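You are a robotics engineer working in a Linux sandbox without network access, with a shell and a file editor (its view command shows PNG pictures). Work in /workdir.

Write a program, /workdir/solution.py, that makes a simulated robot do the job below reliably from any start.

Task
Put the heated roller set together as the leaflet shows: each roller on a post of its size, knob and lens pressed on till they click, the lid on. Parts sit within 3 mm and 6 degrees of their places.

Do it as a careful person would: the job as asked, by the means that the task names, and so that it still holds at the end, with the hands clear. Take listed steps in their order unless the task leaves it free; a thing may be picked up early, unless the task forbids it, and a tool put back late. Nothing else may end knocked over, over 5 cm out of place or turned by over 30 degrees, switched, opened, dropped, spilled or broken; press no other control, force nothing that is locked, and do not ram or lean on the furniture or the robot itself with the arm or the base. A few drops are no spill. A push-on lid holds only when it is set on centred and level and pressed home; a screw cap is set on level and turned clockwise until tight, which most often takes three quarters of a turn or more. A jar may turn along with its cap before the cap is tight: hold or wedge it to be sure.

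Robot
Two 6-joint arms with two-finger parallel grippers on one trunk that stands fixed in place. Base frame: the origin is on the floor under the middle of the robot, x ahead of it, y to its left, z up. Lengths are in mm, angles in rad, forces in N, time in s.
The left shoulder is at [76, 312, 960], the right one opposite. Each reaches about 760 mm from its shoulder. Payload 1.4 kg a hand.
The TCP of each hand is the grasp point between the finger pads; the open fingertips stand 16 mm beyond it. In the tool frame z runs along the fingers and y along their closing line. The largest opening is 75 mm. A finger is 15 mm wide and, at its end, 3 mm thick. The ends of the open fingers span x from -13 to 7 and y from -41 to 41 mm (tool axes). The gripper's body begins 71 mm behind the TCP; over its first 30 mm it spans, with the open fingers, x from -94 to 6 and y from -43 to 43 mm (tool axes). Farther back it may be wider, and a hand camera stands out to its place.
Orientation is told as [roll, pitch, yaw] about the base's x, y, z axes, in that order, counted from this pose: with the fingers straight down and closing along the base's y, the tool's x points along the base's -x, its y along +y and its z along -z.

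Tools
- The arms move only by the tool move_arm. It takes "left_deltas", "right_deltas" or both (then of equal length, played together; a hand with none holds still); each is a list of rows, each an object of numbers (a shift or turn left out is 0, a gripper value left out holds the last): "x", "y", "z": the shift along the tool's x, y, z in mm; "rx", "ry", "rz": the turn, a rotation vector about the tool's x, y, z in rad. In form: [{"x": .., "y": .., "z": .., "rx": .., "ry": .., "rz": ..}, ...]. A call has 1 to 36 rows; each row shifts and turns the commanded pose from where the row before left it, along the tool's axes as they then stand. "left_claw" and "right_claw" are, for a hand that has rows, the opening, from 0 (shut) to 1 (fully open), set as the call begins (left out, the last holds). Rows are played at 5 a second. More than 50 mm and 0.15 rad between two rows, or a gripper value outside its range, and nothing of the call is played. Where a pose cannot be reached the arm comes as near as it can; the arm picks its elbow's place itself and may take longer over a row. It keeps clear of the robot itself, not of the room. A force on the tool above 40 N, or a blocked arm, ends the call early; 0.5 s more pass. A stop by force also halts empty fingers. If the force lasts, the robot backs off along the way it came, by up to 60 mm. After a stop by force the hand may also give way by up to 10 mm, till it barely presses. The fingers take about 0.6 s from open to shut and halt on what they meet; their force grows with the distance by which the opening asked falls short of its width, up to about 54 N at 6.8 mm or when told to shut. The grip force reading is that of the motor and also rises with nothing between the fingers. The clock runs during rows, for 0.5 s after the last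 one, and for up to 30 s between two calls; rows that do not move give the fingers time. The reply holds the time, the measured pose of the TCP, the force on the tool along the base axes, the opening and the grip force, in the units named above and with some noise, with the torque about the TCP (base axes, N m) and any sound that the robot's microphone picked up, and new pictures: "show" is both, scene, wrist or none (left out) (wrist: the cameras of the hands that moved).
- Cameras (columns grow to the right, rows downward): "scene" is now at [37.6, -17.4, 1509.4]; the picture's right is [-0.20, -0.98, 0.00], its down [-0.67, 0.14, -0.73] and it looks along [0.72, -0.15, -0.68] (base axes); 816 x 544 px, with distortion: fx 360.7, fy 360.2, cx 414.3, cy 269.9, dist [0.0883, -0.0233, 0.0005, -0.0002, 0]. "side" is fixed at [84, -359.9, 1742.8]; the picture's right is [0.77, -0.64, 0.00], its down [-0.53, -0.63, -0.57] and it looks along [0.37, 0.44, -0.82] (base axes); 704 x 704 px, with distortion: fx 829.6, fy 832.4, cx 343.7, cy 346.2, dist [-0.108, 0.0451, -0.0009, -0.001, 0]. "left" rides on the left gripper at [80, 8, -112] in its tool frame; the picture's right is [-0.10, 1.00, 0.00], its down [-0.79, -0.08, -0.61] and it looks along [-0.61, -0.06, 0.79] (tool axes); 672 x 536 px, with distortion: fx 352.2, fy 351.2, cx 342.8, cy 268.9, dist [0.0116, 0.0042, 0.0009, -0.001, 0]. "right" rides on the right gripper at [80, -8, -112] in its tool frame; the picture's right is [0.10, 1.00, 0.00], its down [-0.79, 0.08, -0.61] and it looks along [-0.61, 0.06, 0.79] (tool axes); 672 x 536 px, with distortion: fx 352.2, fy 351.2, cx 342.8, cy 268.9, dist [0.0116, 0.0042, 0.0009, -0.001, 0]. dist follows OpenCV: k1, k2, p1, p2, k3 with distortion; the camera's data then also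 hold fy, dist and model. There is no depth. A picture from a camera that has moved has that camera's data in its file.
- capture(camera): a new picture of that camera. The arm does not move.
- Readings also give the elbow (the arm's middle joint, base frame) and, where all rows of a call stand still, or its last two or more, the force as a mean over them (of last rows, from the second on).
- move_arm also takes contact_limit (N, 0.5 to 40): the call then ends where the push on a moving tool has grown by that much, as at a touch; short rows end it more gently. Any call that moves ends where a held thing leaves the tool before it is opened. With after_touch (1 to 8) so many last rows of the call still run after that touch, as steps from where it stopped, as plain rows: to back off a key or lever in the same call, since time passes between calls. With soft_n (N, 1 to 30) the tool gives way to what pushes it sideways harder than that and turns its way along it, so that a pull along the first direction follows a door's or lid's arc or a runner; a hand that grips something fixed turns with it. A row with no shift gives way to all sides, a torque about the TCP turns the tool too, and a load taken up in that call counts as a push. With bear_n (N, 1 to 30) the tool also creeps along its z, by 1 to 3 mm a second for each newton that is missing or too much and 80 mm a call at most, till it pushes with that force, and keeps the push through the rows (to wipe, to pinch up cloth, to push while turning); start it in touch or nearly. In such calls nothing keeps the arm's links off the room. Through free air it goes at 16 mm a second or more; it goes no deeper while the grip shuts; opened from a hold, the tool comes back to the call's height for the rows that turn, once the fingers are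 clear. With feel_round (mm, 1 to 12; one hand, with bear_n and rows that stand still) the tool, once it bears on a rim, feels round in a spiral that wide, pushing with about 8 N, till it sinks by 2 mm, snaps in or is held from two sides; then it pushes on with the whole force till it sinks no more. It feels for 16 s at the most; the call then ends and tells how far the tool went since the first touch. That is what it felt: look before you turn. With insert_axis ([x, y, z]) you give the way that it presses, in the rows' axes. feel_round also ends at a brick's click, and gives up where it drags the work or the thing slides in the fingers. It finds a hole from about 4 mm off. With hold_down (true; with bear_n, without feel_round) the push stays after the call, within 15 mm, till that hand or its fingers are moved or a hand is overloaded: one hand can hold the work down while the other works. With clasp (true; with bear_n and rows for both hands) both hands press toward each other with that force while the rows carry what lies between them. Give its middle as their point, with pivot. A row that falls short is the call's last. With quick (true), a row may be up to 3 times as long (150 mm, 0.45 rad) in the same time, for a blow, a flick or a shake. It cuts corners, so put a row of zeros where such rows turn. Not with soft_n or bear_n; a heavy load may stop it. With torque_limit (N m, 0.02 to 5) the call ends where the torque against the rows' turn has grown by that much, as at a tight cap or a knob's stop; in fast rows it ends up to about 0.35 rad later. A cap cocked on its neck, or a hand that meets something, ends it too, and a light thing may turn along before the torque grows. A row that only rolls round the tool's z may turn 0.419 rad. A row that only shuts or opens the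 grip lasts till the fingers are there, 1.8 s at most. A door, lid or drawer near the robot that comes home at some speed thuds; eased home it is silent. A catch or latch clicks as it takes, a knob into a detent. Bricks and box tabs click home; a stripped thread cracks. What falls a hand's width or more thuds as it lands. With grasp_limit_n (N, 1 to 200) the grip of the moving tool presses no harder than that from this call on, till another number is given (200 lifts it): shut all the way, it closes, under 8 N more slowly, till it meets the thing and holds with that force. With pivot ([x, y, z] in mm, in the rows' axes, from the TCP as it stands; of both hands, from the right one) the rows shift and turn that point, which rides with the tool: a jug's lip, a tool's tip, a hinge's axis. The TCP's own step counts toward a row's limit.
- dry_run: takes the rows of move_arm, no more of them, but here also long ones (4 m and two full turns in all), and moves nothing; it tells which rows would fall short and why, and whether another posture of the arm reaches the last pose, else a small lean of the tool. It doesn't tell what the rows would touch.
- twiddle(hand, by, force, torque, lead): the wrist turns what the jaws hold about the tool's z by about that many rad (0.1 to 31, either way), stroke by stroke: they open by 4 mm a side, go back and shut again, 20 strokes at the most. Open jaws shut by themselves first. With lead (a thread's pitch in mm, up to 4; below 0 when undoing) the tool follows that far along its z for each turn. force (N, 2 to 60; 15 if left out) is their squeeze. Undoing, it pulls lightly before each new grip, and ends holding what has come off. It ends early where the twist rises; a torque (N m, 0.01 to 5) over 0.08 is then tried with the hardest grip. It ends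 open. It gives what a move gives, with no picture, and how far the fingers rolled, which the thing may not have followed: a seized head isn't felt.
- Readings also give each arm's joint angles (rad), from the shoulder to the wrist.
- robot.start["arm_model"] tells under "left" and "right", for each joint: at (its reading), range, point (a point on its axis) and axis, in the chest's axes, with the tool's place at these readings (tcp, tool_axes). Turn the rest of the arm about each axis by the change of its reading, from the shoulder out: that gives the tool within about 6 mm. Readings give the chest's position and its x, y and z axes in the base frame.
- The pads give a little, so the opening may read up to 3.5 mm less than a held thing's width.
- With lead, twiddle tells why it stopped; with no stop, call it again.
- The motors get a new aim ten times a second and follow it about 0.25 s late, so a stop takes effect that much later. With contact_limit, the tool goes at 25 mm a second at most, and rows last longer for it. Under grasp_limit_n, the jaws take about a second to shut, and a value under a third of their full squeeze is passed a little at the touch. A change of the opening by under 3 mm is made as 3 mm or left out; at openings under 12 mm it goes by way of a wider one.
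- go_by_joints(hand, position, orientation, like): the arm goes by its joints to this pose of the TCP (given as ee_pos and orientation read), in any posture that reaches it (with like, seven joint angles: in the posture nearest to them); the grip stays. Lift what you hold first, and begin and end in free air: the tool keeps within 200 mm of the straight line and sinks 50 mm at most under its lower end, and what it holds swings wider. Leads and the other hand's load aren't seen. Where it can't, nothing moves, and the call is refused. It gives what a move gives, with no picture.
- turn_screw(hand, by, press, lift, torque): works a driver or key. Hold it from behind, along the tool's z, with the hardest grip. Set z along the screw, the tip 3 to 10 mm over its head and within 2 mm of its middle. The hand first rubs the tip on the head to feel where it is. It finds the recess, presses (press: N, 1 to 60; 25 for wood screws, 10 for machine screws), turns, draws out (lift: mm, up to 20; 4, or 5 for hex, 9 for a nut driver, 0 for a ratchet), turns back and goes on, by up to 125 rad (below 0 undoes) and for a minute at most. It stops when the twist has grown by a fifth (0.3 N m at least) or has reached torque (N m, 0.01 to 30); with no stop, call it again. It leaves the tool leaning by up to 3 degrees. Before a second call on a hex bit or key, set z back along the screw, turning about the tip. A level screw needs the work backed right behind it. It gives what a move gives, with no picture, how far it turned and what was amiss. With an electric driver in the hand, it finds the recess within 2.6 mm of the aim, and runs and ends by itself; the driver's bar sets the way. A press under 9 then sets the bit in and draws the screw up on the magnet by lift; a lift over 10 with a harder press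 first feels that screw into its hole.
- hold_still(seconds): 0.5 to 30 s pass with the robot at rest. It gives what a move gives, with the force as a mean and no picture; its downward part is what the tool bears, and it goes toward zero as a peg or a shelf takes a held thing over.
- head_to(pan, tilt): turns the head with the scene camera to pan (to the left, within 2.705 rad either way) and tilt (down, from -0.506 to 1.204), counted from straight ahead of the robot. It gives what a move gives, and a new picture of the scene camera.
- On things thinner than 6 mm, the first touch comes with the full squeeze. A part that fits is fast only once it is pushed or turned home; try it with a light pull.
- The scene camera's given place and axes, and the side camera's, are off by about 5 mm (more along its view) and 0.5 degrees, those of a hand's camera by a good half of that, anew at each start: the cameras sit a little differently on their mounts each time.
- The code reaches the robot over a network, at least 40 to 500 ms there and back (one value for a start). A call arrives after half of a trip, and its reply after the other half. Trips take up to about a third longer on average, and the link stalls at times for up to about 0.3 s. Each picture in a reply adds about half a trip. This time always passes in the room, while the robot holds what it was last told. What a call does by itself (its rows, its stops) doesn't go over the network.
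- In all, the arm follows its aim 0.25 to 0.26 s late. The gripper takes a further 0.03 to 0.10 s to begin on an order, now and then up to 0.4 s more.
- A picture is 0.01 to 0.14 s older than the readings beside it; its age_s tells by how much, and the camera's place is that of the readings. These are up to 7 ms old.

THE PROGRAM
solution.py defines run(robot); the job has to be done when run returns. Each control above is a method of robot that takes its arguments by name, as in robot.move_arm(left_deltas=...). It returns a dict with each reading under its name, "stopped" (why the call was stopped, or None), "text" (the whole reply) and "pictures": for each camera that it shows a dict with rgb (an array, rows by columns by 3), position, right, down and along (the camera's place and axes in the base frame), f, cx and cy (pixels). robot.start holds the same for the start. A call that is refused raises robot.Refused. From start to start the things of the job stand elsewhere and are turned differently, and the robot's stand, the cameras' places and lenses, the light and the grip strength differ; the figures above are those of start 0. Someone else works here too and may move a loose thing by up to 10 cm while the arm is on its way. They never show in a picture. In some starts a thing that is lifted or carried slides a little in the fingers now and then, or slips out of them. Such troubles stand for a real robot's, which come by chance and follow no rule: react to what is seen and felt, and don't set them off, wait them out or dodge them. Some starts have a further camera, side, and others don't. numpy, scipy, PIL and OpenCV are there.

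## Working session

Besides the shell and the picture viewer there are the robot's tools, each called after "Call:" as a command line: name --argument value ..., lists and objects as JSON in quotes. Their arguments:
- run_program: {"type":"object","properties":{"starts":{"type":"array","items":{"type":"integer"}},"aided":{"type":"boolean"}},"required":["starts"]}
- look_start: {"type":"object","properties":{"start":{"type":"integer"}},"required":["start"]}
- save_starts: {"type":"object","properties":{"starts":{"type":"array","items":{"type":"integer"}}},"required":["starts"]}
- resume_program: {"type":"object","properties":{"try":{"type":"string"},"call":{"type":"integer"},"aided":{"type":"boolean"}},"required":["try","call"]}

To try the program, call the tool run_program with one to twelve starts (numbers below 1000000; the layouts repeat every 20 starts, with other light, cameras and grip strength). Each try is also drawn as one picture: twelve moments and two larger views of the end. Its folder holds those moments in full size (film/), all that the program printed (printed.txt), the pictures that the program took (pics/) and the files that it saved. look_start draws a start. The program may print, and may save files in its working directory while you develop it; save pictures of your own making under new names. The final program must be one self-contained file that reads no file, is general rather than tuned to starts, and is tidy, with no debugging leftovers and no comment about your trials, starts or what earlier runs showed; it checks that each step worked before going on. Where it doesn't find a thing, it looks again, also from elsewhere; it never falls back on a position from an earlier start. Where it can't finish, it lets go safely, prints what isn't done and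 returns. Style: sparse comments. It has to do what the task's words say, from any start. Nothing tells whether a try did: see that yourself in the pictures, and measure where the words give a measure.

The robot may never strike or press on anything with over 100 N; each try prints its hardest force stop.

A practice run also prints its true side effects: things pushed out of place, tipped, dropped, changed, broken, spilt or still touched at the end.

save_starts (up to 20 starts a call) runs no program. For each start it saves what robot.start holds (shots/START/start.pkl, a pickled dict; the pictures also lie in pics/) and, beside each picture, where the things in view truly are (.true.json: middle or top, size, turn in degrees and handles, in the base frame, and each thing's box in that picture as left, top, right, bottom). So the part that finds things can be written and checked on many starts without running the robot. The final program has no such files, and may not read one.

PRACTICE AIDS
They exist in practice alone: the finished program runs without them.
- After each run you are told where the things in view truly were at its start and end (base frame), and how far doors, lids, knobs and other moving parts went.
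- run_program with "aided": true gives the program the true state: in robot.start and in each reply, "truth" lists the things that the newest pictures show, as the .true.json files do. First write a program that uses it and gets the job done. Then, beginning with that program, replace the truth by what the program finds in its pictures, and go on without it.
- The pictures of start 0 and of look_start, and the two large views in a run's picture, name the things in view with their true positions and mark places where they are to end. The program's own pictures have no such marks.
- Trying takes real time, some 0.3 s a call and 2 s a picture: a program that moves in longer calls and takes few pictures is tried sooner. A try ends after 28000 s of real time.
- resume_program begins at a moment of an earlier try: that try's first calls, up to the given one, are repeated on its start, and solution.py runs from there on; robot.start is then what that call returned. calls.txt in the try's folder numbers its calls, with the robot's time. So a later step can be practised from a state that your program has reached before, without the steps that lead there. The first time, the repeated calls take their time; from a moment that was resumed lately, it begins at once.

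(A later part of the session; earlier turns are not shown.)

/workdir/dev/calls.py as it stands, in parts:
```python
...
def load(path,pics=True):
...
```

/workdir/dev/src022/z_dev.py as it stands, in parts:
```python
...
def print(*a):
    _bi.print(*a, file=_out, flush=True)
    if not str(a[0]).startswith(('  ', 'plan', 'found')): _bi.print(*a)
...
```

```bash
cd /workdir; cat dev/moved.py; python3 dev/moved.py runs/012_* runs/013_* runs/014_* runs/025_* 2>&1 | cut -c1-200 | tail -40; python3 -c "
import json;d=json.load(open('/workdir/shots/0/pics/000_scene.true.json'))
t=d if isinstance(d,list) else d.get('things',d)
for x in t:
    if 'knob' in x['name'] or 'heater' in x['name']:print(x)"
```

```text
import sys,pickle,numpy as np
HOME={'large roller':[(503,257),(503,187)],'medium roller':[(503,119),(503,55)],'small roller':[(503,-45),(503,-103)],'pin cup':[(503,-197)],'roller lid':[(661,-110)],'heat knob':[(553,-140)],'lamp lens':[(563,-200)],'roller heater':[(638,160)]}
for d in sys.argv[1:]:
    f=open(d+'/calls.pkl','rb');i=-1;seen=set();out=[]
    while True:
        try:n,k,r=pickle.load(f)
        except Exception:break
        i+=1
        for t in r.get('truth') or []:
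            if t['name'] in HOME and t['foot_top_z'][0]<750:
                c=np.array(t['centre'][:2]);e=min(np.linalg.norm(c-h) for h in HOME[t['name']])
                near=min(np.linalg.norm(np.array(r[s+'_ee_pos'])-t['centre']) for s in('left','right'))
                if e>4 and t['name'] not in seen:seen.add(t['name']);out.append((i,t['name'],t['centre'],round(near)))
    print(d.split('/')[-1],out)
012_start1 [(167, 'lamp lens', [511.0, -2.0, 758.0], 14)]
012_start2 [(28, 'large roller', [501.0, 180.0, 780.0], 103), (162, 'lamp lens', [500.0, 7.0, 758.0], 12), (238, 'roller lid', [535.0, -82.0, 793.0], 44)]
012_start4 [(178, 'lamp lens', [512.0, 66.0, 758.0], 30), (314, 'roller lid', [525.0, -71.0, 798.0], 57)]
012_start5 [(8, 'large roller', [453.0, 222.0, 779.0], 94), (168, 'lamp lens', [504.0, 29.0, 758.0], 14)]
012_start6 [(185, 'lamp lens', [492.0, -26.0, 758.0], 26)]
012_start7 [(112, 'roller lid', [641.0, -71.0, 793.0], 158), (170, 'lamp lens', [567.0, -199.0, 759.0], 15)]
013_start10 []
013_start11 [(165, 'lamp lens', [508.0, 9.0, 758.0], 15), (266, 'roller lid', [654.0, -92.0, 793.0], 64)]
013_start12 [(165, 'lamp lens', [512.0, 25.0, 758.0], 16), (271, 'roller lid', [528.0, -80.0, 793.0], 48)]
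013_start13 []
013_start14 [(160, 'lamp lens', [506.0, 40.0, 758.0], 14), (262, 'heat knob', [539.0, 131.0, 761.0], 76)]
013_start15 [(138, 'lamp lens', [577.0, -175.0, 758.0], 77)]
013_start16 [(158, 'lamp lens', [510.0, 10.0, 758.0], 13)]
013_start17 []
013_start18 [(146, 'lamp lens', [490.0, -176.0, 758.0], 95)]
013_start19 [(147, 'lamp lens', [508.0, 25.0, 758.0], 11), (254, 'roller lid', [537.0, -77.0, 796.0], 41)]
013_start8 [(179, 'lamp lens', [509.0, 23.0, 758.0], 22)]
013_start9 [(157, 'lamp lens', [505.0, 56.0, 758.0], 15)]
014_start20 [(154, 'lamp lens', [496.0, 51.0, 758.0], 10), (249, 'roller lid', [534.0, -80.0, 796.0], 42)]
014_start21 [(179, 'lamp lens', [498.0, 38.0, 758.0], 16), (271, 'roller lid', [505.0, -97.0, 800.0], 33)]
014_start22 [(168, 'lamp lens', [500.0, 57.0, 758.0], 12), (251, 'roller lid', [505.0, -114.0, 797.0], 47)]
014_start23 [(172, 'lamp lens', [510.0, 38.0, 758.0], 14), (263, 'heat knob', [506.0, -198.0, 757.0], 13), (323, 'roller lid', [535.0, -73.0, 798.0], 53)]
014_start24 [(172, 'lamp lens', [513.0, 20.0, 758.0], 27), (306, 'roller lid', [533.0, -80.0, 797.0], 62)]
014_start25 [(117, 'small roller', [475.0, -86.0, 761.0], 153)]
014_start26 [(170, 'lamp lens', [511.0, 33.0, 759.0], 30), (281, 'roller lid', [548.0, -83.0, 795.0], 60)]
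014_start27 [(179, 'lamp lens', [518.0, 4.0, 758.0], 19), (289, 'roller lid', [530.0, -107.0, 793.0], 48)]
014_start28 [(162, 'lamp lens', [513.0, 55.0, 758.0], 23), (271, 'roller lid', [531.0, -102.0, 794.0], 57)]
014_start29 [(28, 'large roller', [474.0, 175.0, 779.0], 118), (176, 'lamp lens', [515.0, 14.0, 758.0], 14), (292, 'roller lid', [517.0, -106.0, 796.0], 46)]
014_start30 [(156, 'lamp lens', [503.0, 52.0, 759.0], 16), (263, 'roller lid', [525.0, -90.0, 793.0], 34)]
014_start31 [(140, 'lamp lens', [495.0, -131.0, 758.0], 71), (251, 'roller lid', [536.0, -77.0, 797.0], 53)]
025_start14 [(182, 'lamp lens', [506.0, 3.0, 758.0], 15), (291, 'roller lid', [529.0, -89.0, 793.0], 49)]
025_start2 [(185, 'lamp lens', [490.0, 52.0, 758.0], 14), (285, 'roller lid', [544.0, -79.0, 793.0], 46)]
025_start5 [(181, 'lamp lens', [504.0, 18.0, 758.0], 14), (285, 'roller lid', [511.0, -114.0, 793.0], 41)]
025_start9 []
{'name': 'heat knob', 'centre': [553.0, -140.0, 757.0], 'size': [26.0, 26.0, 18.0], 'yaw': 180.0, 'tilt': 0, 'foot_top_z': [748.0, 766.0], 'box': [412, 341, 422, 353]}
```

```bash
cd /workdir; ls; wc -l src/*; cat dev/mk.sh; grep -n '#dev' src/[a-y]_*.py
```

```text
__pycache__
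dev
pics
runs
shots
solution.py
src
start0
v
  108 src/a_base.py
  155 src/b_arm.py
  138 src/c_shapes.py
  169 src/d_view.py
  156 src/e_world.py
  289 src/f_bench.py
  220 src/g_moves.py
  320 src/h_job.py
   54 src/z_dev.py
 1609 total
#!/bin/sh
cd /workdir; cat src/[a-y]_*.py $1 src/z_dev.py > solution.py; python3 -m py_compile solution.py
src/f_bench.py:131:                    print('     took', change.__name__, round(before), round(found()))  #dev
src/f_bench.py:266:            print('      try', part.name, part.at, lies(T) and round(heading(part.pose) / DEG), count, round(share, 2)) if fallen else 0  #dev
src/g_moves.py:13:            dev_look(self, hand, view, reply)  #dev
src/g_moves.py:21:            before = part.at  #dev
src/g_moves.py:23:            print('     notice', part.name, part.at - before)  #dev
src/g_moves.py:117:            print('    align', -miss, twist and round(twist() / DEG, 1))  #dev
src/g_moves.py:219:        print('plan', part.name, self.hands[k].side, round(rest[0], 1), vec(LEANS[lean], *table[[0, end], k, lean, 1]) / DEG, end > 1 and (places[end][:3, 3], round(heading(places[end]) / DEG)))  #dev
src/h_job.py:14:        print('found', [(part.name[:3], part.at.round().tolist()) for part in self.parts if part.known], self.heater.at)  #dev
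src/h_job.py:52:        print('    grasp miss', hand.tool.at - goal()[:3, 3])  #dev
src/h_job.py:56:        print('    opening', hand.opening)  #dev
src/h_job.py:80:        print('    down', off, hand.load.pose[:2, 2] * 57, hand.force)  #dev
src/h_job.py:87:        print('    threaded', off)  #dev
src/h_job.py:103:        print('    dipped', part.at - T()[:3, 3])  #dev
src/h_job.py:133:            print('    corners', place(inv(self.seat(lid)) @ lid.pose, corners)[:, 2].max())  #dev
src/h_job.py:167:        print('plan press', hand.side, lean / DEG, azimuth / DEG)  #dev
src/h_job.py:183:                print('    press', -force[2], hand.force, hand.snapped, hand.tool.at - goal(0)[:3, 3])  #dev
src/h_job.py:196:        print('    seated?', off, T[:2, 2] * 57, round(half_turn(heading(T)) / DEG, 1), self.world.seen.get(part))  #dev
```

```bash
cd /workdir; cat src/a_base.py src/b_arm.py src/c_shapes.py
```

```text
"""Puts the heated roller set together in the leaflet's order. Lengths in mm, angles in rad."""
import itertools
import re

import cv2
import numpy as np
from scipy.spatial import ConvexHull
from scipy.spatial.transform import Rotation

DEG = np.pi / 180
UP = np.array([0., 0., 1.])


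class Trouble(Exception):
    """A step didn't work."""


def vec(*values):
    return np.array(values, float)


def norm(v):
    return float(np.linalg.norm(v))


def unit(v):
    return v / (np.linalg.norm(v, axis=-1, keepdims=True) + 1e-12)


def ramp(x, zero, one):
    return np.clip((x - zero) / (one - zero), 0, 1)


def turn(rotvec):
    return cv2.Rodrigues(np.asarray(rotvec, float))[0]


def rotvec(R):
    return Rotation.from_matrix(R).as_rotvec()


def swing(a, b):
    """The least rotation that takes direction a to b."""
    axis = np.cross(a, b)
    return turn(unit(axis) * np.arctan2(norm(axis), a @ b))


def pose(t=(0, 0, 0), R=np.eye(3)):
    T = np.eye(4)
    T[:3, :3], T[:3, 3] = R, t
    return T


def numbers(T):
    return np.r_[T[:3, 3], rotvec(T[:3, :3])]


def upright(t, yaw=0.):
    return pose(t, turn(UP * yaw))


def inv(T):
    return pose(-T[:3, :3].T @ T[:3, 3], T[:3, :3].T)


def place(T, points):
    return points @ T[:3, :3].T + T[:3, 3]


def shifted(T, d):
    return pose(T[:3, 3] + d, T[:3, :3])


def between(A, B, s):
    w = rotvec(A[:3, :3].T @ B[:3, :3])
    return pose(A[:3, 3] + s * (B[:3, 3] - A[:3, 3]), A[:3, :3] @ turn(s * w))


def apart(A, B):
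    return norm(A[:3, 3] - B[:3, 3]), norm(rotvec(A[:3, :3].T @ B[:3, :3]))


def adjoint(T):
    """Carries a small shift and turn from the frame T into the frame that T is given in."""
    A = np.zeros((6, 6))
    A[:3, :3] = A[3:, 3:] = T[:3, :3]
    A[:3, 3:] = np.cross(T[:3, 3], T[:3, :3].T).T
    return A


def heading(T):
    return np.arctan2(-T[0, 1], T[1, 1])


def lies(T):
    return T[2, 2] < .5


def half_turn(angle):
    """The angle, brought within a quarter turn of zero by half turns."""
    return (angle + np.pi / 2) % np.pi - np.pi / 2


def tool_axes(lean, azimuth, roll=0.):
    """Fingers down, then leaning away from the robot towards the azimuth."""
    return Rotation.from_euler('xyz', [roll, -lean, azimuth]).as_matrix() @ np.diag([-1., 1, -1])


class Arm:
    """Moves one arm in terms of its readings, and makes up for the friction in its joints."""
    JOINTS = [0, 1, 3, 4, 5, 6]
    STRAIGHTEST = .4
    STIFFNESS = vec(80, 80, 80, 15, 10, 10)
    GRAIN = vec(1, 1, 1.5, 2, 2, 3) * 1e-3
    # How far each joint trails its command while it runs down and up.
    TRAIL = np.array([[-4, -26, -18, -12, -10, -8], [4, 27, 4, 14, 11, 8]]) * 1e-3

    def __init__(self, robot, side):
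        self.robot, self.side = robot, side
        start = robot.start
        model = start['arm_model'][side]
        chest = pose(start['chest position'], np.array(start['chest axes']).T)
        self.zero = np.array(model['at'])[self.JOINTS]
        self.range = np.array(model['range'])[self.JOINTS]
        self.range[2, 0] = self.STRAIGHTEST
        self.pivots = place(chest, np.array(model['point'])[self.JOINTS])
        self.axes = unit(np.array(model['axis'])[self.JOINTS] @ chest[:3, :3].T)
        self.rest = chest @ pose(model['tcp'], Rotation.from_matrix(np.array(model['tool_axes']).T).as_matrix())
        self.trail = self.TRAIL.copy()
        self.snapped = False
        self.read(start)
        self.command = self.reading

    def forward(self, q):
        T, points, axes = np.eye(4), [], []
        for point, axis, angle in zip(self.pivots, self.axes, q - self.zero):
            points.append(place(T, point))
            axes.append(T[:3, :3] @ axis)
            R = turn(axis * angle)
            T = T @ pose(point - R @ point, R)
        T = T @ self.rest
        return T, np.vstack([np.cross(axes, T[:3, 3] - points).T, np.transpose(axes)])

    def inverse(self, goal, q):
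        """Joint angles for a pose, and by how much they miss it."""
        scale = vec(1, 1, 1, 200, 200, 200)
        for _ in range(25):
            T, J = self.forward(q)
            miss = scale * np.r_[goal[:3, 3] - T[:3, 3], rotvec(goal[:3, :3] @ T[:3, :3].T)]
            if norm(miss) < .02:
                break
            J = J * scale[:, None]
            for _ in range(2):  # the second time without the joints that are at their ends
                step = np.linalg.solve(J.T @ J + 30 * np.eye(6), J.T @ miss)
                J *= np.where(step < 0, q > self.range[:, 0], q < self.range[:, 1])
            q = np.clip(q + step * min(1, .4 / abs(step).max()), *self.range.T)
        return q, norm(miss)

    def bend(self, goal):
        """How far the elbow is bent at a pose; zero if that is out of reach or a joint is near its end."""
        q, miss = self.inverse(goal, vec(0, .7, 1.2, .5, 1.57, 0))
        room = np.minimum(q - self.range[:, 0], self.range[:, 1] - q)
        return q[2] * (miss < .5 and q[2] > .6 and room.min() > .1)

    def bearing(self, point):
        return np.arctan2(*(point - self.pivots[1])[1::-1])

    def read(self, reply):
        get = lambda name: np.array(reply[f'{self.side}_{name}'], float)
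        roll, pitch, yaw = get('orientation')
        self.reading = pose(get('ee_pos'), tool_axes(-pitch, yaw, roll))
        self.q = self.inverse(self.reading, get('joint angles')[self.JOINTS])[0]
        self.force = get('mean force' if f'{self.side}_mean force' in reply else 'force')
        self.opening = float(get('opening'))

    def play(self, commands, rest=0, **options):
        rows = []
        for goal in commands:
            first = self.command
            far, angle = apart(first, goal)
            count = int(max(far / 45, angle / .14)) + 1
            for k in range(count):
                T = between(first, goal, (k + 1) / count)
                step = inv(self.command) @ T
                rows.append(dict(zip(('x', 'y', 'z', 'rx', 'ry', 'rz'), [*step[:3, 3], *rotvec(step[:3, :3])])))
                self.command = T
        rows += [{'x': 0.}] * rest
        while True:
            reply = self.robot.move_arm(**{self.side + '_deltas': rows[:36]}, **options)
            rows = rows[36:]
            self.read(reply)
            for sound in re.findall('snap|click|pop', str(reply.get('heard'))):
                self.snapped = sound != 'pop'
            if reply['stopped'] or 'out of reach' in reply['text']:
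                self.command, rows = self.reading, []
            if not rows:
                return reply

    def lead(self):
        return self.inverse(self.command, self.q)[0] - self.q

    def move(self, *goals, step=22., learn=True, **options):
        """Straight from goal to goal. Each joint's command leads it by its trail."""
        first, path = self.reading, []
        for goal in goals:
            far, angle = apart(first, goal)
            count = int(max(far / step, angle * 300 / step)) + 1
            path += [between(first, goal, (k + 1) / count) for k in range(count)]
            first = goal
        q = turning = self.q
        lead, way, commands = self.lead(), np.zeros(6), []
        for T in path:
            q = self.inverse(T, q)[0]
            going = abs(q - turning) > self.GRAIN
            way = np.where(going, np.sign(q - turning), way)
            turning = np.where(going, q, turning)
            lead = np.where(way > 0, self.trail[1], np.where(way < 0, self.trail[0], lead))
            commands.append(self.forward(q + lead)[0])
        if self.play(commands, 2, **options)['stopped'] or learn and apart(self.reading, goal)[0] > 45:
            raise Trouble(f'the {self.side} arm was held up')
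        if learn:
            self.learn(way, q)

    def learn(self, way, wanted):
        """What a joint fell short by adds to its trail, and partly to the opposite one, as a load would."""
        self.trail += (wanted - self.q) * abs(way) * (.5 + .2 * np.outer((-1, 1), way))
        usual = self.TRAIL[1] - self.TRAIL[0]
        width = np.clip(self.trail[1] - self.trail[0], .6 * usual, 1.5 * usual)
        self.trail = np.clip(self.trail.mean(0), -.06, .06) + np.outer((-.5, .5), width)

    def nudge(self, point, shift, twist=None):
        """Shifts a point that rides with the tool by a little: up or down with the shoulder, sideways with
        the wrist, whose short levers make the finest steps. A twist is about the vertical."""
        before, J = self.q, self.forward(self.q)[1]
        J = np.vstack([J[:3] + np.cross(J[3:].T, point - self.reading[:3, 3]).T, 100 * J[5]])
        rows, joints = [0, 1], [3, 4]
        for row, joint, wanted in ((2, 1, shift[2]), (3, 5, twist is not None)):
            if wanted:
                rows, joints = rows + [row], joints + [joint]
        J, change = J[np.ix_(rows, joints)], np.zeros(6)
        change[joints] = np.linalg.solve(J.T @ J + 300 * np.eye(len(rows)), J.T @ np.r_[shift, 100 * (twist or 0)][rows])
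        way = np.sign(change) * (abs(change) > .0015)
        lead = np.where(way > 0, self.trail[1], np.where(way < 0, self.trail[0], self.lead()))
        self.play([self.forward(before + change * abs(way) + lead)[0]], 2)
        self.learn(way, before + change)

    def push(self, force):
        """Sets the commands so far beyond where the arm stands that it pushes with this force."""
        lead = force @ self.forward(self.q)[1][:3] / 1000 / self.STIFFNESS
        goal = self.forward(self.q + lead + self.trail.mean(0))[0]
        count = int(apart(self.command, goal)[0] / 8) + 1
        self.play([between(self.command, goal, (k + 1) / count) for k in range(count)], 2)

    def relax(self):
        self.push(np.zeros(3))

    def claw(self, opening):
        return {self.side + '_claw': float(np.clip(opening / 75, 0, 1))}

    def grip(self, opening):
        self.play([], 6, **self.claw(opening))


class Solid:
    """A convex piece of a thing. Its colour tells how its outline shows in a picture."""

    def __init__(self, corners, colour=None):
        self.corners, self.colour = np.array(corners, float), colour
        hull = ConvexHull(self.corners)
        self.planes = np.unique(hull.equations.round(4), axis=0)
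        face, corner = np.nonzero(hull.neighbors > np.arange(len(hull.neighbors))[:, None])
        sides = hull.equations[np.c_[face, hull.neighbors[face, corner]]]
        ends = hull.simplices[face[:, None], (corner[:, None] + [1, 2]) % 3]
        sharp = (sides[:, 0, :3] * sides[:, 1, :3]).sum(1) < .9999
        self.sides, self.edges = sides[sharp], self.corners[ends[sharp]]
        self.middle = (self.corners.min(0) + self.corners.max(0)) / 2
        self.radius = np.linalg.norm(self.corners - self.middle, axis=1).max()

    def shows(self, eye):
        """A flat mark is lost when it is seen from the side."""
        flat = self.colour in HUES and np.ptp(self.corners[:, 2]) < 1
        return self.colour and not (flat and abs(unit(eye - self.middle)[2]) < .3)

    def outline(self, eye, step):
        """Points on the outline as seen from the eye, their tangents and their ways out."""
        facing = self.sides[..., :3] @ eye + self.sides[..., 3] > 0
        rim = facing[:, 0] != facing[:, 1]
        first, along = self.edges[rim, 0], self.edges[rim, 1] - self.edges[rim, 0]
        length = np.linalg.norm(along, axis=1)
        run = np.cumsum(length)
        marks = np.arange(step / 2, length.sum(), step)
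        k = np.searchsorted(run, marks)
        points = first[k] + along[k] * (1 - (run[k] - marks) / length[k])[:, None]
        return points, unit(along[k]), unit(points - self.middle)

    def hides(self, points, eye, margin):
        ray = points - eye
        share = np.clip(ray @ (self.middle - eye) / (ray * ray).sum(1), 0, 1)
        near = np.linalg.norm(eye + share[:, None] * ray - self.middle, axis=1) < self.radius + 2
        start = self.planes[:, :3] @ eye + self.planes[:, 3] - margin[near, None]
        slope = ray[near] @ self.planes[:, :3].T + 1e-12
        meet = -start / slope
        enter = np.where(slope < 0, meet, 0).max(1, initial=0)
        leave = np.where(slope > 0, meet, 1).min(1, initial=1)
        near[near] = (leave > enter) & (enter > 0)
        return near

    def gap(self, points):
        return (points @ self.planes[:, :3].T + self.planes[:, 3]).max(1)

    def skin(self, step):
        """Points all over the surface."""
        axes = [np.linspace(a, b, int((b - a) / step) + 2) for a, b in zip(self.corners.min(0), self.corners.max(0))]
        grid = np.stack(np.meshgrid(*axes), -1).reshape(-1, 3)
        gap = self.gap(grid)
        ridges = [np.linspace(a, b, int(norm(b - a) / step) + 2) for a, b in self.edges]
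        return np.unique(np.vstack([grid[(gap < .1) & (gap > -step / 2)], *ridges]).round(1), axis=0)


def lathe(profile, colour=None, at=(0, 0, 0), sides=32):
    angles = np.arange(sides) * 2 * np.pi / sides
    return Solid([vec(r * np.cos(a), r * np.sin(a), z) + at for r, z in profile for a in angles], colour)


def drum(radius, low, high, colour=None, at=(0, 0, 0)):
    return lathe([(radius, low), (radius, high)], colour, at)


def block(xs, ys, zs, colour=None, bevel=0., sunk=False):
    """A box with rounded edges; if sunk, those of its foot are sharp."""
    inner = [(a + bevel, b - bevel) for a, b in (sorted(xs), sorted(ys), (zs[0] - sunk * bevel, zs[1]))]
    ways = unit(vec(*itertools.product((0, 1), repeat=3))[1:]) * bevel
    corners = [vec(inner[0][i], inner[1][j], inner[2][k]) + way * (2 * vec(i, j, k) - 1)
               for i, j, k in itertools.product((0, 1), repeat=3) for way in ways]
    return Solid(np.maximum(corners, (-np.inf, -np.inf, zs[0])), colour)


# The set's measures. A thing's origin is the middle of its foot; the heater's x points away from its panel.
DECK, POST, RIM = 35.7, 49.8, 7.
SIZES = {  # colour; radius of flange, body, cap mark, post and ring mark; the posts' y
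    'large': ('purple', 19.05, 18.15, 11.3, 11., 16.9, 68.),
    'medium': ('pink', 15.55, 14.7, 9.2, 8., 13.4, 18.),
    'small': ('teal', 12.5, 11.65, 7.3, 5.1, 10.3, -26.)}
POST_ROWS = (46., -14.)
SOCKET, SHAFT, CUP_RING, LID_SEAT = vec(-65, 75, DECK), vec(-65, -60, DECK), vec(16, -70, DECK), vec(16, 0, DECK)


def heater_shape():
    solids = [block((-84, 84), (-110, 110), (0, DECK), None, 5), drum(10.4, 0, 5.8, 'black', SOCKET),
              lathe([(2.9, 0), (2.9, 7.3), (1.9, 9.8)], 'any', SHAFT), drum(22.9, 0, 8.7, None, CUP_RING),
              drum(23.2, 8.9, 9, 'bright', CUP_RING), drum(20.7, 8.9, 9, 'hollow', CUP_RING)]
    for colour, _, _, _, post, mark, y in SIZES.values():
        for x in POST_ROWS:
            solids += [drum(mark, 0, .1, colour, (x, y, DECK)),
                       lathe([(post, 0), (post, POST - 4.1), (post - 3, POST)], 'any', (x, y, DECK))]
    for way in (-1, 1):
        for xs, ys in ((way * vec(59.9, 62.2), (-105.2, 105.2)), (vec(-62.2, 62.2), way * vec(102.9, 105.2))):
            solids += [block(LID_SEAT[0] + xs, ys, DECK + vec(0, RIM - .1)),
                       block(LID_SEAT[0] + xs, ys, DECK + vec(RIM - .1, RIM), 'bright')]
    return solids


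def roller_shape(size):
    colour, flange, body, mark = SIZES[size][:4]
    return [drum(body, 4.2, 57.6, colour), drum(mark, 62.7, 62.8, colour), drum(flange, 0, 4.2, 'white'),
            lathe([(flange, 57.6), (flange, 61), (flange - 1.7, 62.7)], 'white')]


def cup_shape():
    return [lathe([(17.2, 0), (19, 2.6), (19, 45)], 'yellow'), drum(12, 45, 53)]


def knob_shape():
    return [lathe([(12.7, 0), (12.7, 16.1), (10.9, 17.9)], 'violet')]


def lens_shape():
    return [lathe([(6.8, 0), (6.8, 13.4), (6, 16.2), (4.1, 18.3), (1.5, 19.4)], 'red')]


def lid_shape():
    return [block((-56.6, 56.6), (-99.7, 99.7), (0, 71.8), 'tint', 3.5, True),
            block((-7.9, 7.9), (-34.6, 34.6), (71.8, 89.5), 'dark', 2.5)]


def finger_shape(side):
    """In tool axes, from the inner face."""
    cuts = [[(x, side * y, z) for x in (7, far) for y in (0, thick)]
            for z, far, thick in ((16, -4, 2.8), (-15.5, -32, 8.2), (-53, -62, 24.5))]
    return [Solid(cuts[0] + cuts[1], 'dark'), Solid(cuts[1] + cuts[2]), block((-70, 8), (0, side * 32), (-80, -53))]


def palm_shape():
    return [block((-94, 8), (-45, 45), (-101, -56)), block((-94, 15), (-45, 45), (-200, -101))]


def camera_shape(x, y, z):
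    return [block((x - 12, x + 24), (y - 15, y + 15), (z - 26, z + 10), None, 12),
            block((15, x), (y - 7, y + 7), (z - 18, z))]
```

```bash
cd /workdir; cat src/d_view.py src/e_world.py
```

```text
HUES = {  # hue, half its width, and the saturations between which it comes to count
    'purple': (260, 28, .2, .3), 'pink': (338, 17, .2, .3), 'teal': (177, 16, .3, .42), 'yellow': (43, 9, .47, .6),
    'red': (2, 16, .55, .7), 'violet': (262, 55, .07, .13)}
LIGHTER = {'dark': -1, 'hollow': -1, 'bright': 1}
TELLING, FAINT = [*HUES, 'tint', 'dark', 'black'], ['any', 'bright', 'hollow']


def member(rgb, colour):
    """How much each white-balanced pixel is of this colour, from 0 to 1."""
    hsv = cv2.cvtColor(np.ascontiguousarray(rgb, np.float32).reshape(1, -1, 3), cv2.COLOR_RGB2HSV)
    hue, sat, value = hsv[0].T.reshape(3, *rgb.shape[:-1])
    if colour == 'tint':
        return ramp(rgb @ np.float32([.35, -1, .65]) / (rgb.mean(-1) + .03), -.2, .2)
    if colour == 'dark':
        return ramp(np.log(value + .02), -.4, -1.5)
    if colour == 'white':
        return ramp(sat, .27, .15) * ramp(value, .3, .45)
    if colour == 'black':
        return ramp(value, .42, .3) * ramp(sat, .3, .2)
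    middle, width, pale, full = HUES[colour]
    off = abs((hue - middle + 180) % 360 - 180)
    return ramp(off, width * 1.25, width * .75) * ramp(sat, pale, full) * ramp(value, .06, .12)


def camera_pose(picture):
    U, _, V = np.linalg.svd(np.array([picture['right'], picture['down'], picture['along']], float).T)
    return pose(picture['position'], U @ V)


class View:
    """A picture, with the frame of the camera that took it."""

    def __init__(self, picture, camera):
        self.camera = camera
        self.focal = vec(picture['f'], picture.get('fy', picture['f']))
        self.centre = vec(picture['cx'], picture['cy'])
        self.dist = vec(*picture.get('dist', [0] * 5))
        rgb = picture['rgb']
        self.size = vec(*rgb.shape[1::-1])
        small = cv2.resize(rgb, None, fx=.25, fy=.25, interpolation=cv2.INTER_AREA).reshape(-1, 3) + np.float32(1)
        low, high = small.min(1), small.max(1)
        grey = (low > .62 * high) & (high < 250)
        white = np.median(small[grey & (low >= np.percentile(low[grey], 88))], 0)
        camera.casts.append(white / white[1])
        white = np.median(camera.casts, 0) * max(white[1], 150)
        self.image = cv2.GaussianBlur((rgb / white).astype(np.float32), (0, 0), .7)
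        self.maps = {}

    def project(self, points):
        local = place(inv(self.camera.pose), points)
        x, y = np.moveaxis(local[..., :2] / np.maximum(local[..., 2:], 1), -1, 0)
        r = np.minimum(x * x + y * y, 2)
        k1, k2, p1, p2, k3 = self.dist
        gain = 1 + r * (k1 + r * (k2 + r * k3))
        bent = [x * gain + 2 * p1 * x * y + p2 * (r + 2 * x * x), y * gain + 2 * p2 * x * y + p1 * (r + 2 * y * y)]
        return np.stack(bent, -1) * self.focal + self.centre

    def rays(self, pixels):
        flat = ((pixels - self.centre) / self.focal).reshape(-1, 1, 2)
        flat = cv2.undistortPoints(flat, np.eye(3), self.dist)[:, 0]
        return np.c_[flat, np.ones(len(flat))] @ self.camera.pose[:3, :3].T

    def shows(self, pixels, border=5):
        return ((pixels > border) & (pixels < self.size - border - 1)).all(-1)

    def share(self, colour):
        if colour not in self.maps:
            self.maps[colour] = member(self.image, colour).astype(np.float32)
        return self.maps[colour]

    def blobs(self, colour, least=6):
        """The rays to the patches of a colour, the largest first."""
        mask = cv2.morphologyEx(np.uint8(self.share(colour) > .5), cv2.MORPH_OPEN, np.ones((2, 2)))
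        _, _, stats, middles = cv2.connectedComponentsWithStats(mask)
        order = [k for k in 1 + np.argsort(-stats[1:, 4]) if stats[k, 4] >= least][:12]
        return self.rays(middles[order] - .5) if order else np.zeros((0, 3))

    def sample(self, image, pixels):
        return cv2.remap(image, pixels.astype(np.float32), None, cv2.INTER_LINEAR)

    def likeness(self, edges, moves, depth):
        """For each move of the edges: how far their colours then lie inside them and not outside."""
        points = np.einsum('mij,nj->mni', moves[:, :3, :3], edges.points) + moves[:, None, :3, 3]
        pixels = self.project(points)
        across = edges.normals * np.maximum(depth * edges.scale, 1.3)[:, None]
        total = np.zeros(len(moves))
        for colour in set(edges.colours):
            these, share = edges.colours == colour, self.share(colour)
            inside = self.sample(share, pixels[:, these] - across[these])
            outside = self.sample(share, pixels[:, these] + across[these])
            total += np.maximum(inside - outside, 0).sum(1)
        return total

    def seek(self, edges, reach):
        """Searches across each edge for the step that its colour makes; gives its offset and its weight."""
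        steps = np.arange(-np.ceil(reach.max()) - 3, np.ceil(reach.max()) + 3.1, .5)
        pixels = edges.pixels[:, None] + steps[:, None] * edges.normals[:, None]
        aside = 1.2 * edges.normals[:, None, ::-1] * [1, -1]
        line = sum(self.sample(self.image, pixels + k * aside) for k in (-1, 0, 1)) / 3
        slope = np.linalg.norm(line[:, 2:] - line[:, :-2], axis=2)
        inside, outside, steps = line[:, 1:-9], line[:, 9:-1], steps[5:-5]
        depth = np.where(edges.colours == 'yellow', 3.5, 1.3) * edges.scale  # the glossy cup pales at its outline
        deeper = self.sample(self.image, pixels[:, 5:-5] - (np.maximum(depth, 2)[:, None] * edges.normals)[:, None])
        before, here, after = slope[:, 3:-5], slope[:, 4:-4], slope[:, 5:-3]
        light_in, light_out = inside.mean(2), outside.mean(2)
        contrast = here / (light_in + light_out + .15)
        score = (here >= before) * (here > after) * (contrast > .015) * contrast / (contrast + .05)
        score *= self.shows(pixels[:, 5:-5], 3) * (abs(steps) <= reach[:, None])
        lighter = (light_in - light_out) / (light_in + light_out + .01)
        for colour in set(edges.colours) - {'any'}:
            these = edges.colours == colour
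            if colour in LIGHTER:
                fits = ramp(LIGHTER[colour] * lighter[these], .01, .08)
            else:
                own = np.maximum(member(inside[these], colour), .7 * member(deeper[these], colour))
                fits = ramp(own - member(outside[these], colour), .05, .5)
            if colour == 'violet':  # in shade it is all but black
                fits = np.maximum(fits, ramp(-lighter[these], .05, .2) * ramp(light_in[these], .35, .25))
            score[these] *= fits
        best = (score * np.exp(-1.4 * (steps / reach[:, None]) ** 2)).argmax(1)
        at = np.arange(len(best)), best
        bend = np.minimum(before[at] - 2 * here[at] + after[at], -1e-6)
        return steps[best] + np.clip(.25 * (before[at] - after[at]) / bend, -.5, .5), score[at]


class Edges:
    """The points of some things' outlines that a view should show."""

    def __init__(self, view, things, others=(), spacing=4.):
        eye = view.camera.pose[:3, 3]
        poses = {thing: thing.pose for thing in (*things, *others)}
        rows, solids = [np.zeros((0, 11))], []
        for k, thing in enumerate(things):
            T = poses[thing]
            local = place(inv(T), eye)
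            for solid in thing.solids:
                if solid.shows(local):
                    step = spacing * norm(solid.middle - local) / view.focal[0]
                    points, along, out = solid.outline(local, min(step, solid.radius / 3))
                    rows.append(np.c_[place(T, points), along @ T[:3, :3].T, out @ T[:3, :3].T,
                                      np.tile([k, len(solids)], (len(points), 1))])
                    solids.append(solid)
        rows = np.vstack(rows)
        colours = np.array([solid.colour for solid in solids], 'U6')
        self.whole = np.isin(colours[rows[:, 10].astype(int)], TELLING).sum()
        depth = place(inv(view.camera.pose), rows[:, :3])[:, 2]
        rows = rows[(depth > 25) & view.shows(view.project(rows[:, :3]))]
        for thing, T in poses.items():
            local, points = place(inv(T), eye), place(inv(T), rows[:, :3])
            own = rows[:, 9] == (things.index(thing) if thing in things else -1)
            margin, hidden = np.where(own, -.3, 1.), np.zeros(len(rows), bool)
            for solid in thing.solids:
                hidden |= solid.hides(points, local, margin)
            rows = rows[~hidden]
        self.points, self.owner = rows[:, :3], rows[:, 9].astype(int)
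        self.colours = colours[rows[:, 10].astype(int)]
        self.pixels = view.project(self.points)
        self.scale = view.focal[0] / np.linalg.norm(self.points - eye, axis=1)
        normals = unit(view.project(self.points + .1 * rows[:, 3:6]) - self.pixels)[:, ::-1] * [1, -1]
        out = view.project(self.points + .1 * rows[:, 6:9]) - self.pixels
        self.normals = normals * np.sign((out * normals).sum(1))[:, None]

    def telling(self):
        these = np.isin(self.colours, TELLING)
        for name in ('points', 'owner', 'colours', 'pixels', 'scale', 'normals'):
            setattr(self, name, getattr(self, name)[these])
        return self


class Frame:
    """A pose T on a parent frame, or on a base that the robot reports; with solids it is a thing."""

    def __init__(self, world, parent=None, T=np.eye(4), doubt=0., solids=(), name=''):
        self.parent, self.T, self.solids, self.name = parent, T, solids, name
        self.base = np.eye(4)
        self.known = True
        self.casts = []
        self.slot = slice(len(world.cov), len(world.cov) + 6)
        world.frames.append(self)
        world.cov = np.pad(world.cov, (0, 6))
        world.loosen(self, doubt)

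    @property
    def pose(self):
        return (self.parent.pose if self.parent else self.base) @ self.T

    @property
    def at(self):
        return self.pose[:3, 3]


def spread(shift, angle):
    """Standard deviations for a frame; each may be one number or three, and angles are in degrees."""
    return np.r_[np.ones(3) * shift, np.ones(3) * angle * DEG]


class World:
    """Keeps all frames in one Kalman filter and fits them to the outlines in pictures."""

    def __init__(self):
        self.frames, self.cov = [], np.zeros((0, 0))
        self.seen = {}

    def things(self):
        return [frame for frame in self.frames if frame.solids and frame.known]

    def loosen(self, frame, doubt):
        self.cov[frame.slot, frame.slot] += np.eye(6) * np.square(doubt)

    def put(self, frame, parent, T, doubt):
        frame.parent, frame.T, frame.known = parent, T, True
        self.cov[frame.slot] = self.cov[:, frame.slot] = 0
        self.loosen(frame, doubt)

    def relative(self, frame, other):
        """How the filter's state moves a frame against another, in the first one's axes."""
        A = np.zeros((6, len(self.cov)))
        back = inv(frame.pose)
        for link, sign in ((frame, 1), (other, -1)):
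            while link:
                A[:, link.slot] += sign * adjoint(back @ link.pose)
                link = link.parent
        return A

    def doubt(self, frame, other):
        A = self.relative(frame, other)
        return np.sqrt(np.maximum(np.diag(A @ self.cov @ A.T), 0))

    def attach(self, frame, parent):
        F = np.eye(len(self.cov))
        F[frame.slot] = self.relative(frame, parent)
        self.cov = F @ self.cov @ F.T
        frame.parent, frame.T = parent, inv(parent.pose if parent else np.eye(4)) @ frame.pose

    def tell(self, frame, parent, T, doubt):
        """Takes in that a frame lies about at T on another."""
        error = inv(parent.pose @ T) @ frame.pose
        A = self.relative(frame, parent)
        gain = self.cov @ A.T @ np.linalg.inv(A @ self.cov @ A.T + np.diag(np.square(doubt)))
        self.step([each.T for each in self.frames], -gain @ numbers(error))
        self.cov = self.cov - gain @ A @ self.cov

    def follow(self, frame, source, A):
        """Moves a frame by A times the six numbers of another."""
        change = A @ numbers(source.T)
        frame.T = frame.T @ pose(change[:3], turn(change[3:]))
        self.cov[frame.slot] += A @ self.cov[source.slot]
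        self.cov[:, frame.slot] += self.cov[:, source.slot] @ A.T

    def step(self, poses, change):
        for frame, T in zip(self.frames, poses):
            frame.T = T @ pose(change[frame.slot][:3], turn(change[frame.slot][3:]))

    def save(self):
        return [(frame.parent, frame.T, frame.known) for frame in self.frames], self.cov.copy()

    def restore(self, saved):
        for frame, state in zip(self.frames, saved[0]):
            frame.parent, frame.T, frame.known = state
        self.cov = saved[1].copy()

    def gradients(self, view, edges, things):
        """How far each edge moves across itself, in pixels, when its thing moves in its own axes."""
        camera = view.camera.pose
        local = place(inv(camera), edges.points)
        across = edges.normals * view.focal / local[:, 2:]
        pull = np.c_[across, -(across * local[:, :2]).sum(1) / local[:, 2]] @ camera[:3, :3].T
        T = np.array([thing.pose for thing in things])[edges.owner]
        return np.hstack([np.einsum('ni,nij->nj', v, T[:, :3, :3])
                          for v in (pull, np.cross(edges.points - T[:, :3, 3], pull))])

    def fit(self, view, skip=()):
        """Draws the frames towards the picture, first by colour from afar and then by all edges."""
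        things = [thing for thing in self.things() if thing not in skip]
        poses, change = [frame.T for frame in self.frames], np.zeros(len(self.cov))
        floor = np.diag(spread(.25, .2) ** 2)
        cov = self.cov
        for limit in (22, 13, 8, 5, 3, 2):
            edges = Edges(view, things, skip, 7 if limit > 3 else 4)
            if not len(edges.points):
                break
            links = [self.relative(thing, view.camera) for thing in things]
            J = self.gradients(view, edges, things)
            prior = np.array([A @ self.cov @ A.T for A in links])[edges.owner]
            reach = np.minimum(2 + 3.5 * np.sqrt(np.einsum('ni,nij,nj->n', J, prior, J)), limit)
            if limit > 5 and reach.max() < limit * .7:
                continue
            offset, score = view.seek(edges, reach)
            score *= (score > .1) * (~np.isin(edges.colours, FAINT) | (reach < 5.5))
            A = np.vstack([links[k] for k in np.unique(edges.owner)])
            first = change
            for _ in range(4):
                H, pull = np.zeros((len(A), len(A))), np.zeros(len(A))
                for n, k in enumerate(np.unique(edges.owner)):
                    these, rows = edges.owner == k, slice(6 * n, 6 * n + 6)
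                    miss = offset[these] - J[these] @ (links[k] @ (change - first))
                    weight = score[these] / (1 + (4 * miss / reach[these]) ** 2) / (reach[these] / 3) ** 2
                    own = J[these].T @ (J[these] * weight[:, None])
                    cap = np.linalg.inv(np.eye(6) + own @ floor)
                    H[rows, rows], pull[rows] = cap @ own, cap @ (J[these].T @ (weight * miss))
                gain = self.cov @ A.T @ np.linalg.inv(np.eye(len(A)) + H @ A @ self.cov @ A.T)
                change = gain @ (pull + H @ A @ change)
            self.step(poses, change)
            cov = self.cov - gain @ H @ A @ self.cov
        self.cov = (cov + cov.T) / 2
        self.seen = self.match(view, things, skip)

    def match(self, view, things, others):
        """For each thing: how many of its telling edges are in view, and the share that is found in place."""
        edges = Edges(view, things, others).telling()
        if not len(edges.points):
            return {}
        offset, score = view.seek(edges, np.full(len(edges.points), 2.5))
        found = (score > .1) & (abs(offset) < np.maximum(1.2, .5 * edges.scale))
        return {things[k]: ((edges.owner == k).sum(), found[edges.owner == k].mean()) for k in np.unique(edges.owner)}

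    def tally(self, things):
        """How many edges of these things the last picture should show, and the share of them that it did."""
        count, share = np.reshape([self.seen.get(thing, (0, 0)) for thing in things], (-1, 2)).T
        return count.sum(), count @ share / max(count.sum(), 1)

    def missing(self):
        return [thing for thing, (count, share) in self.seen.items() if count >= 14 and share < .3]
```

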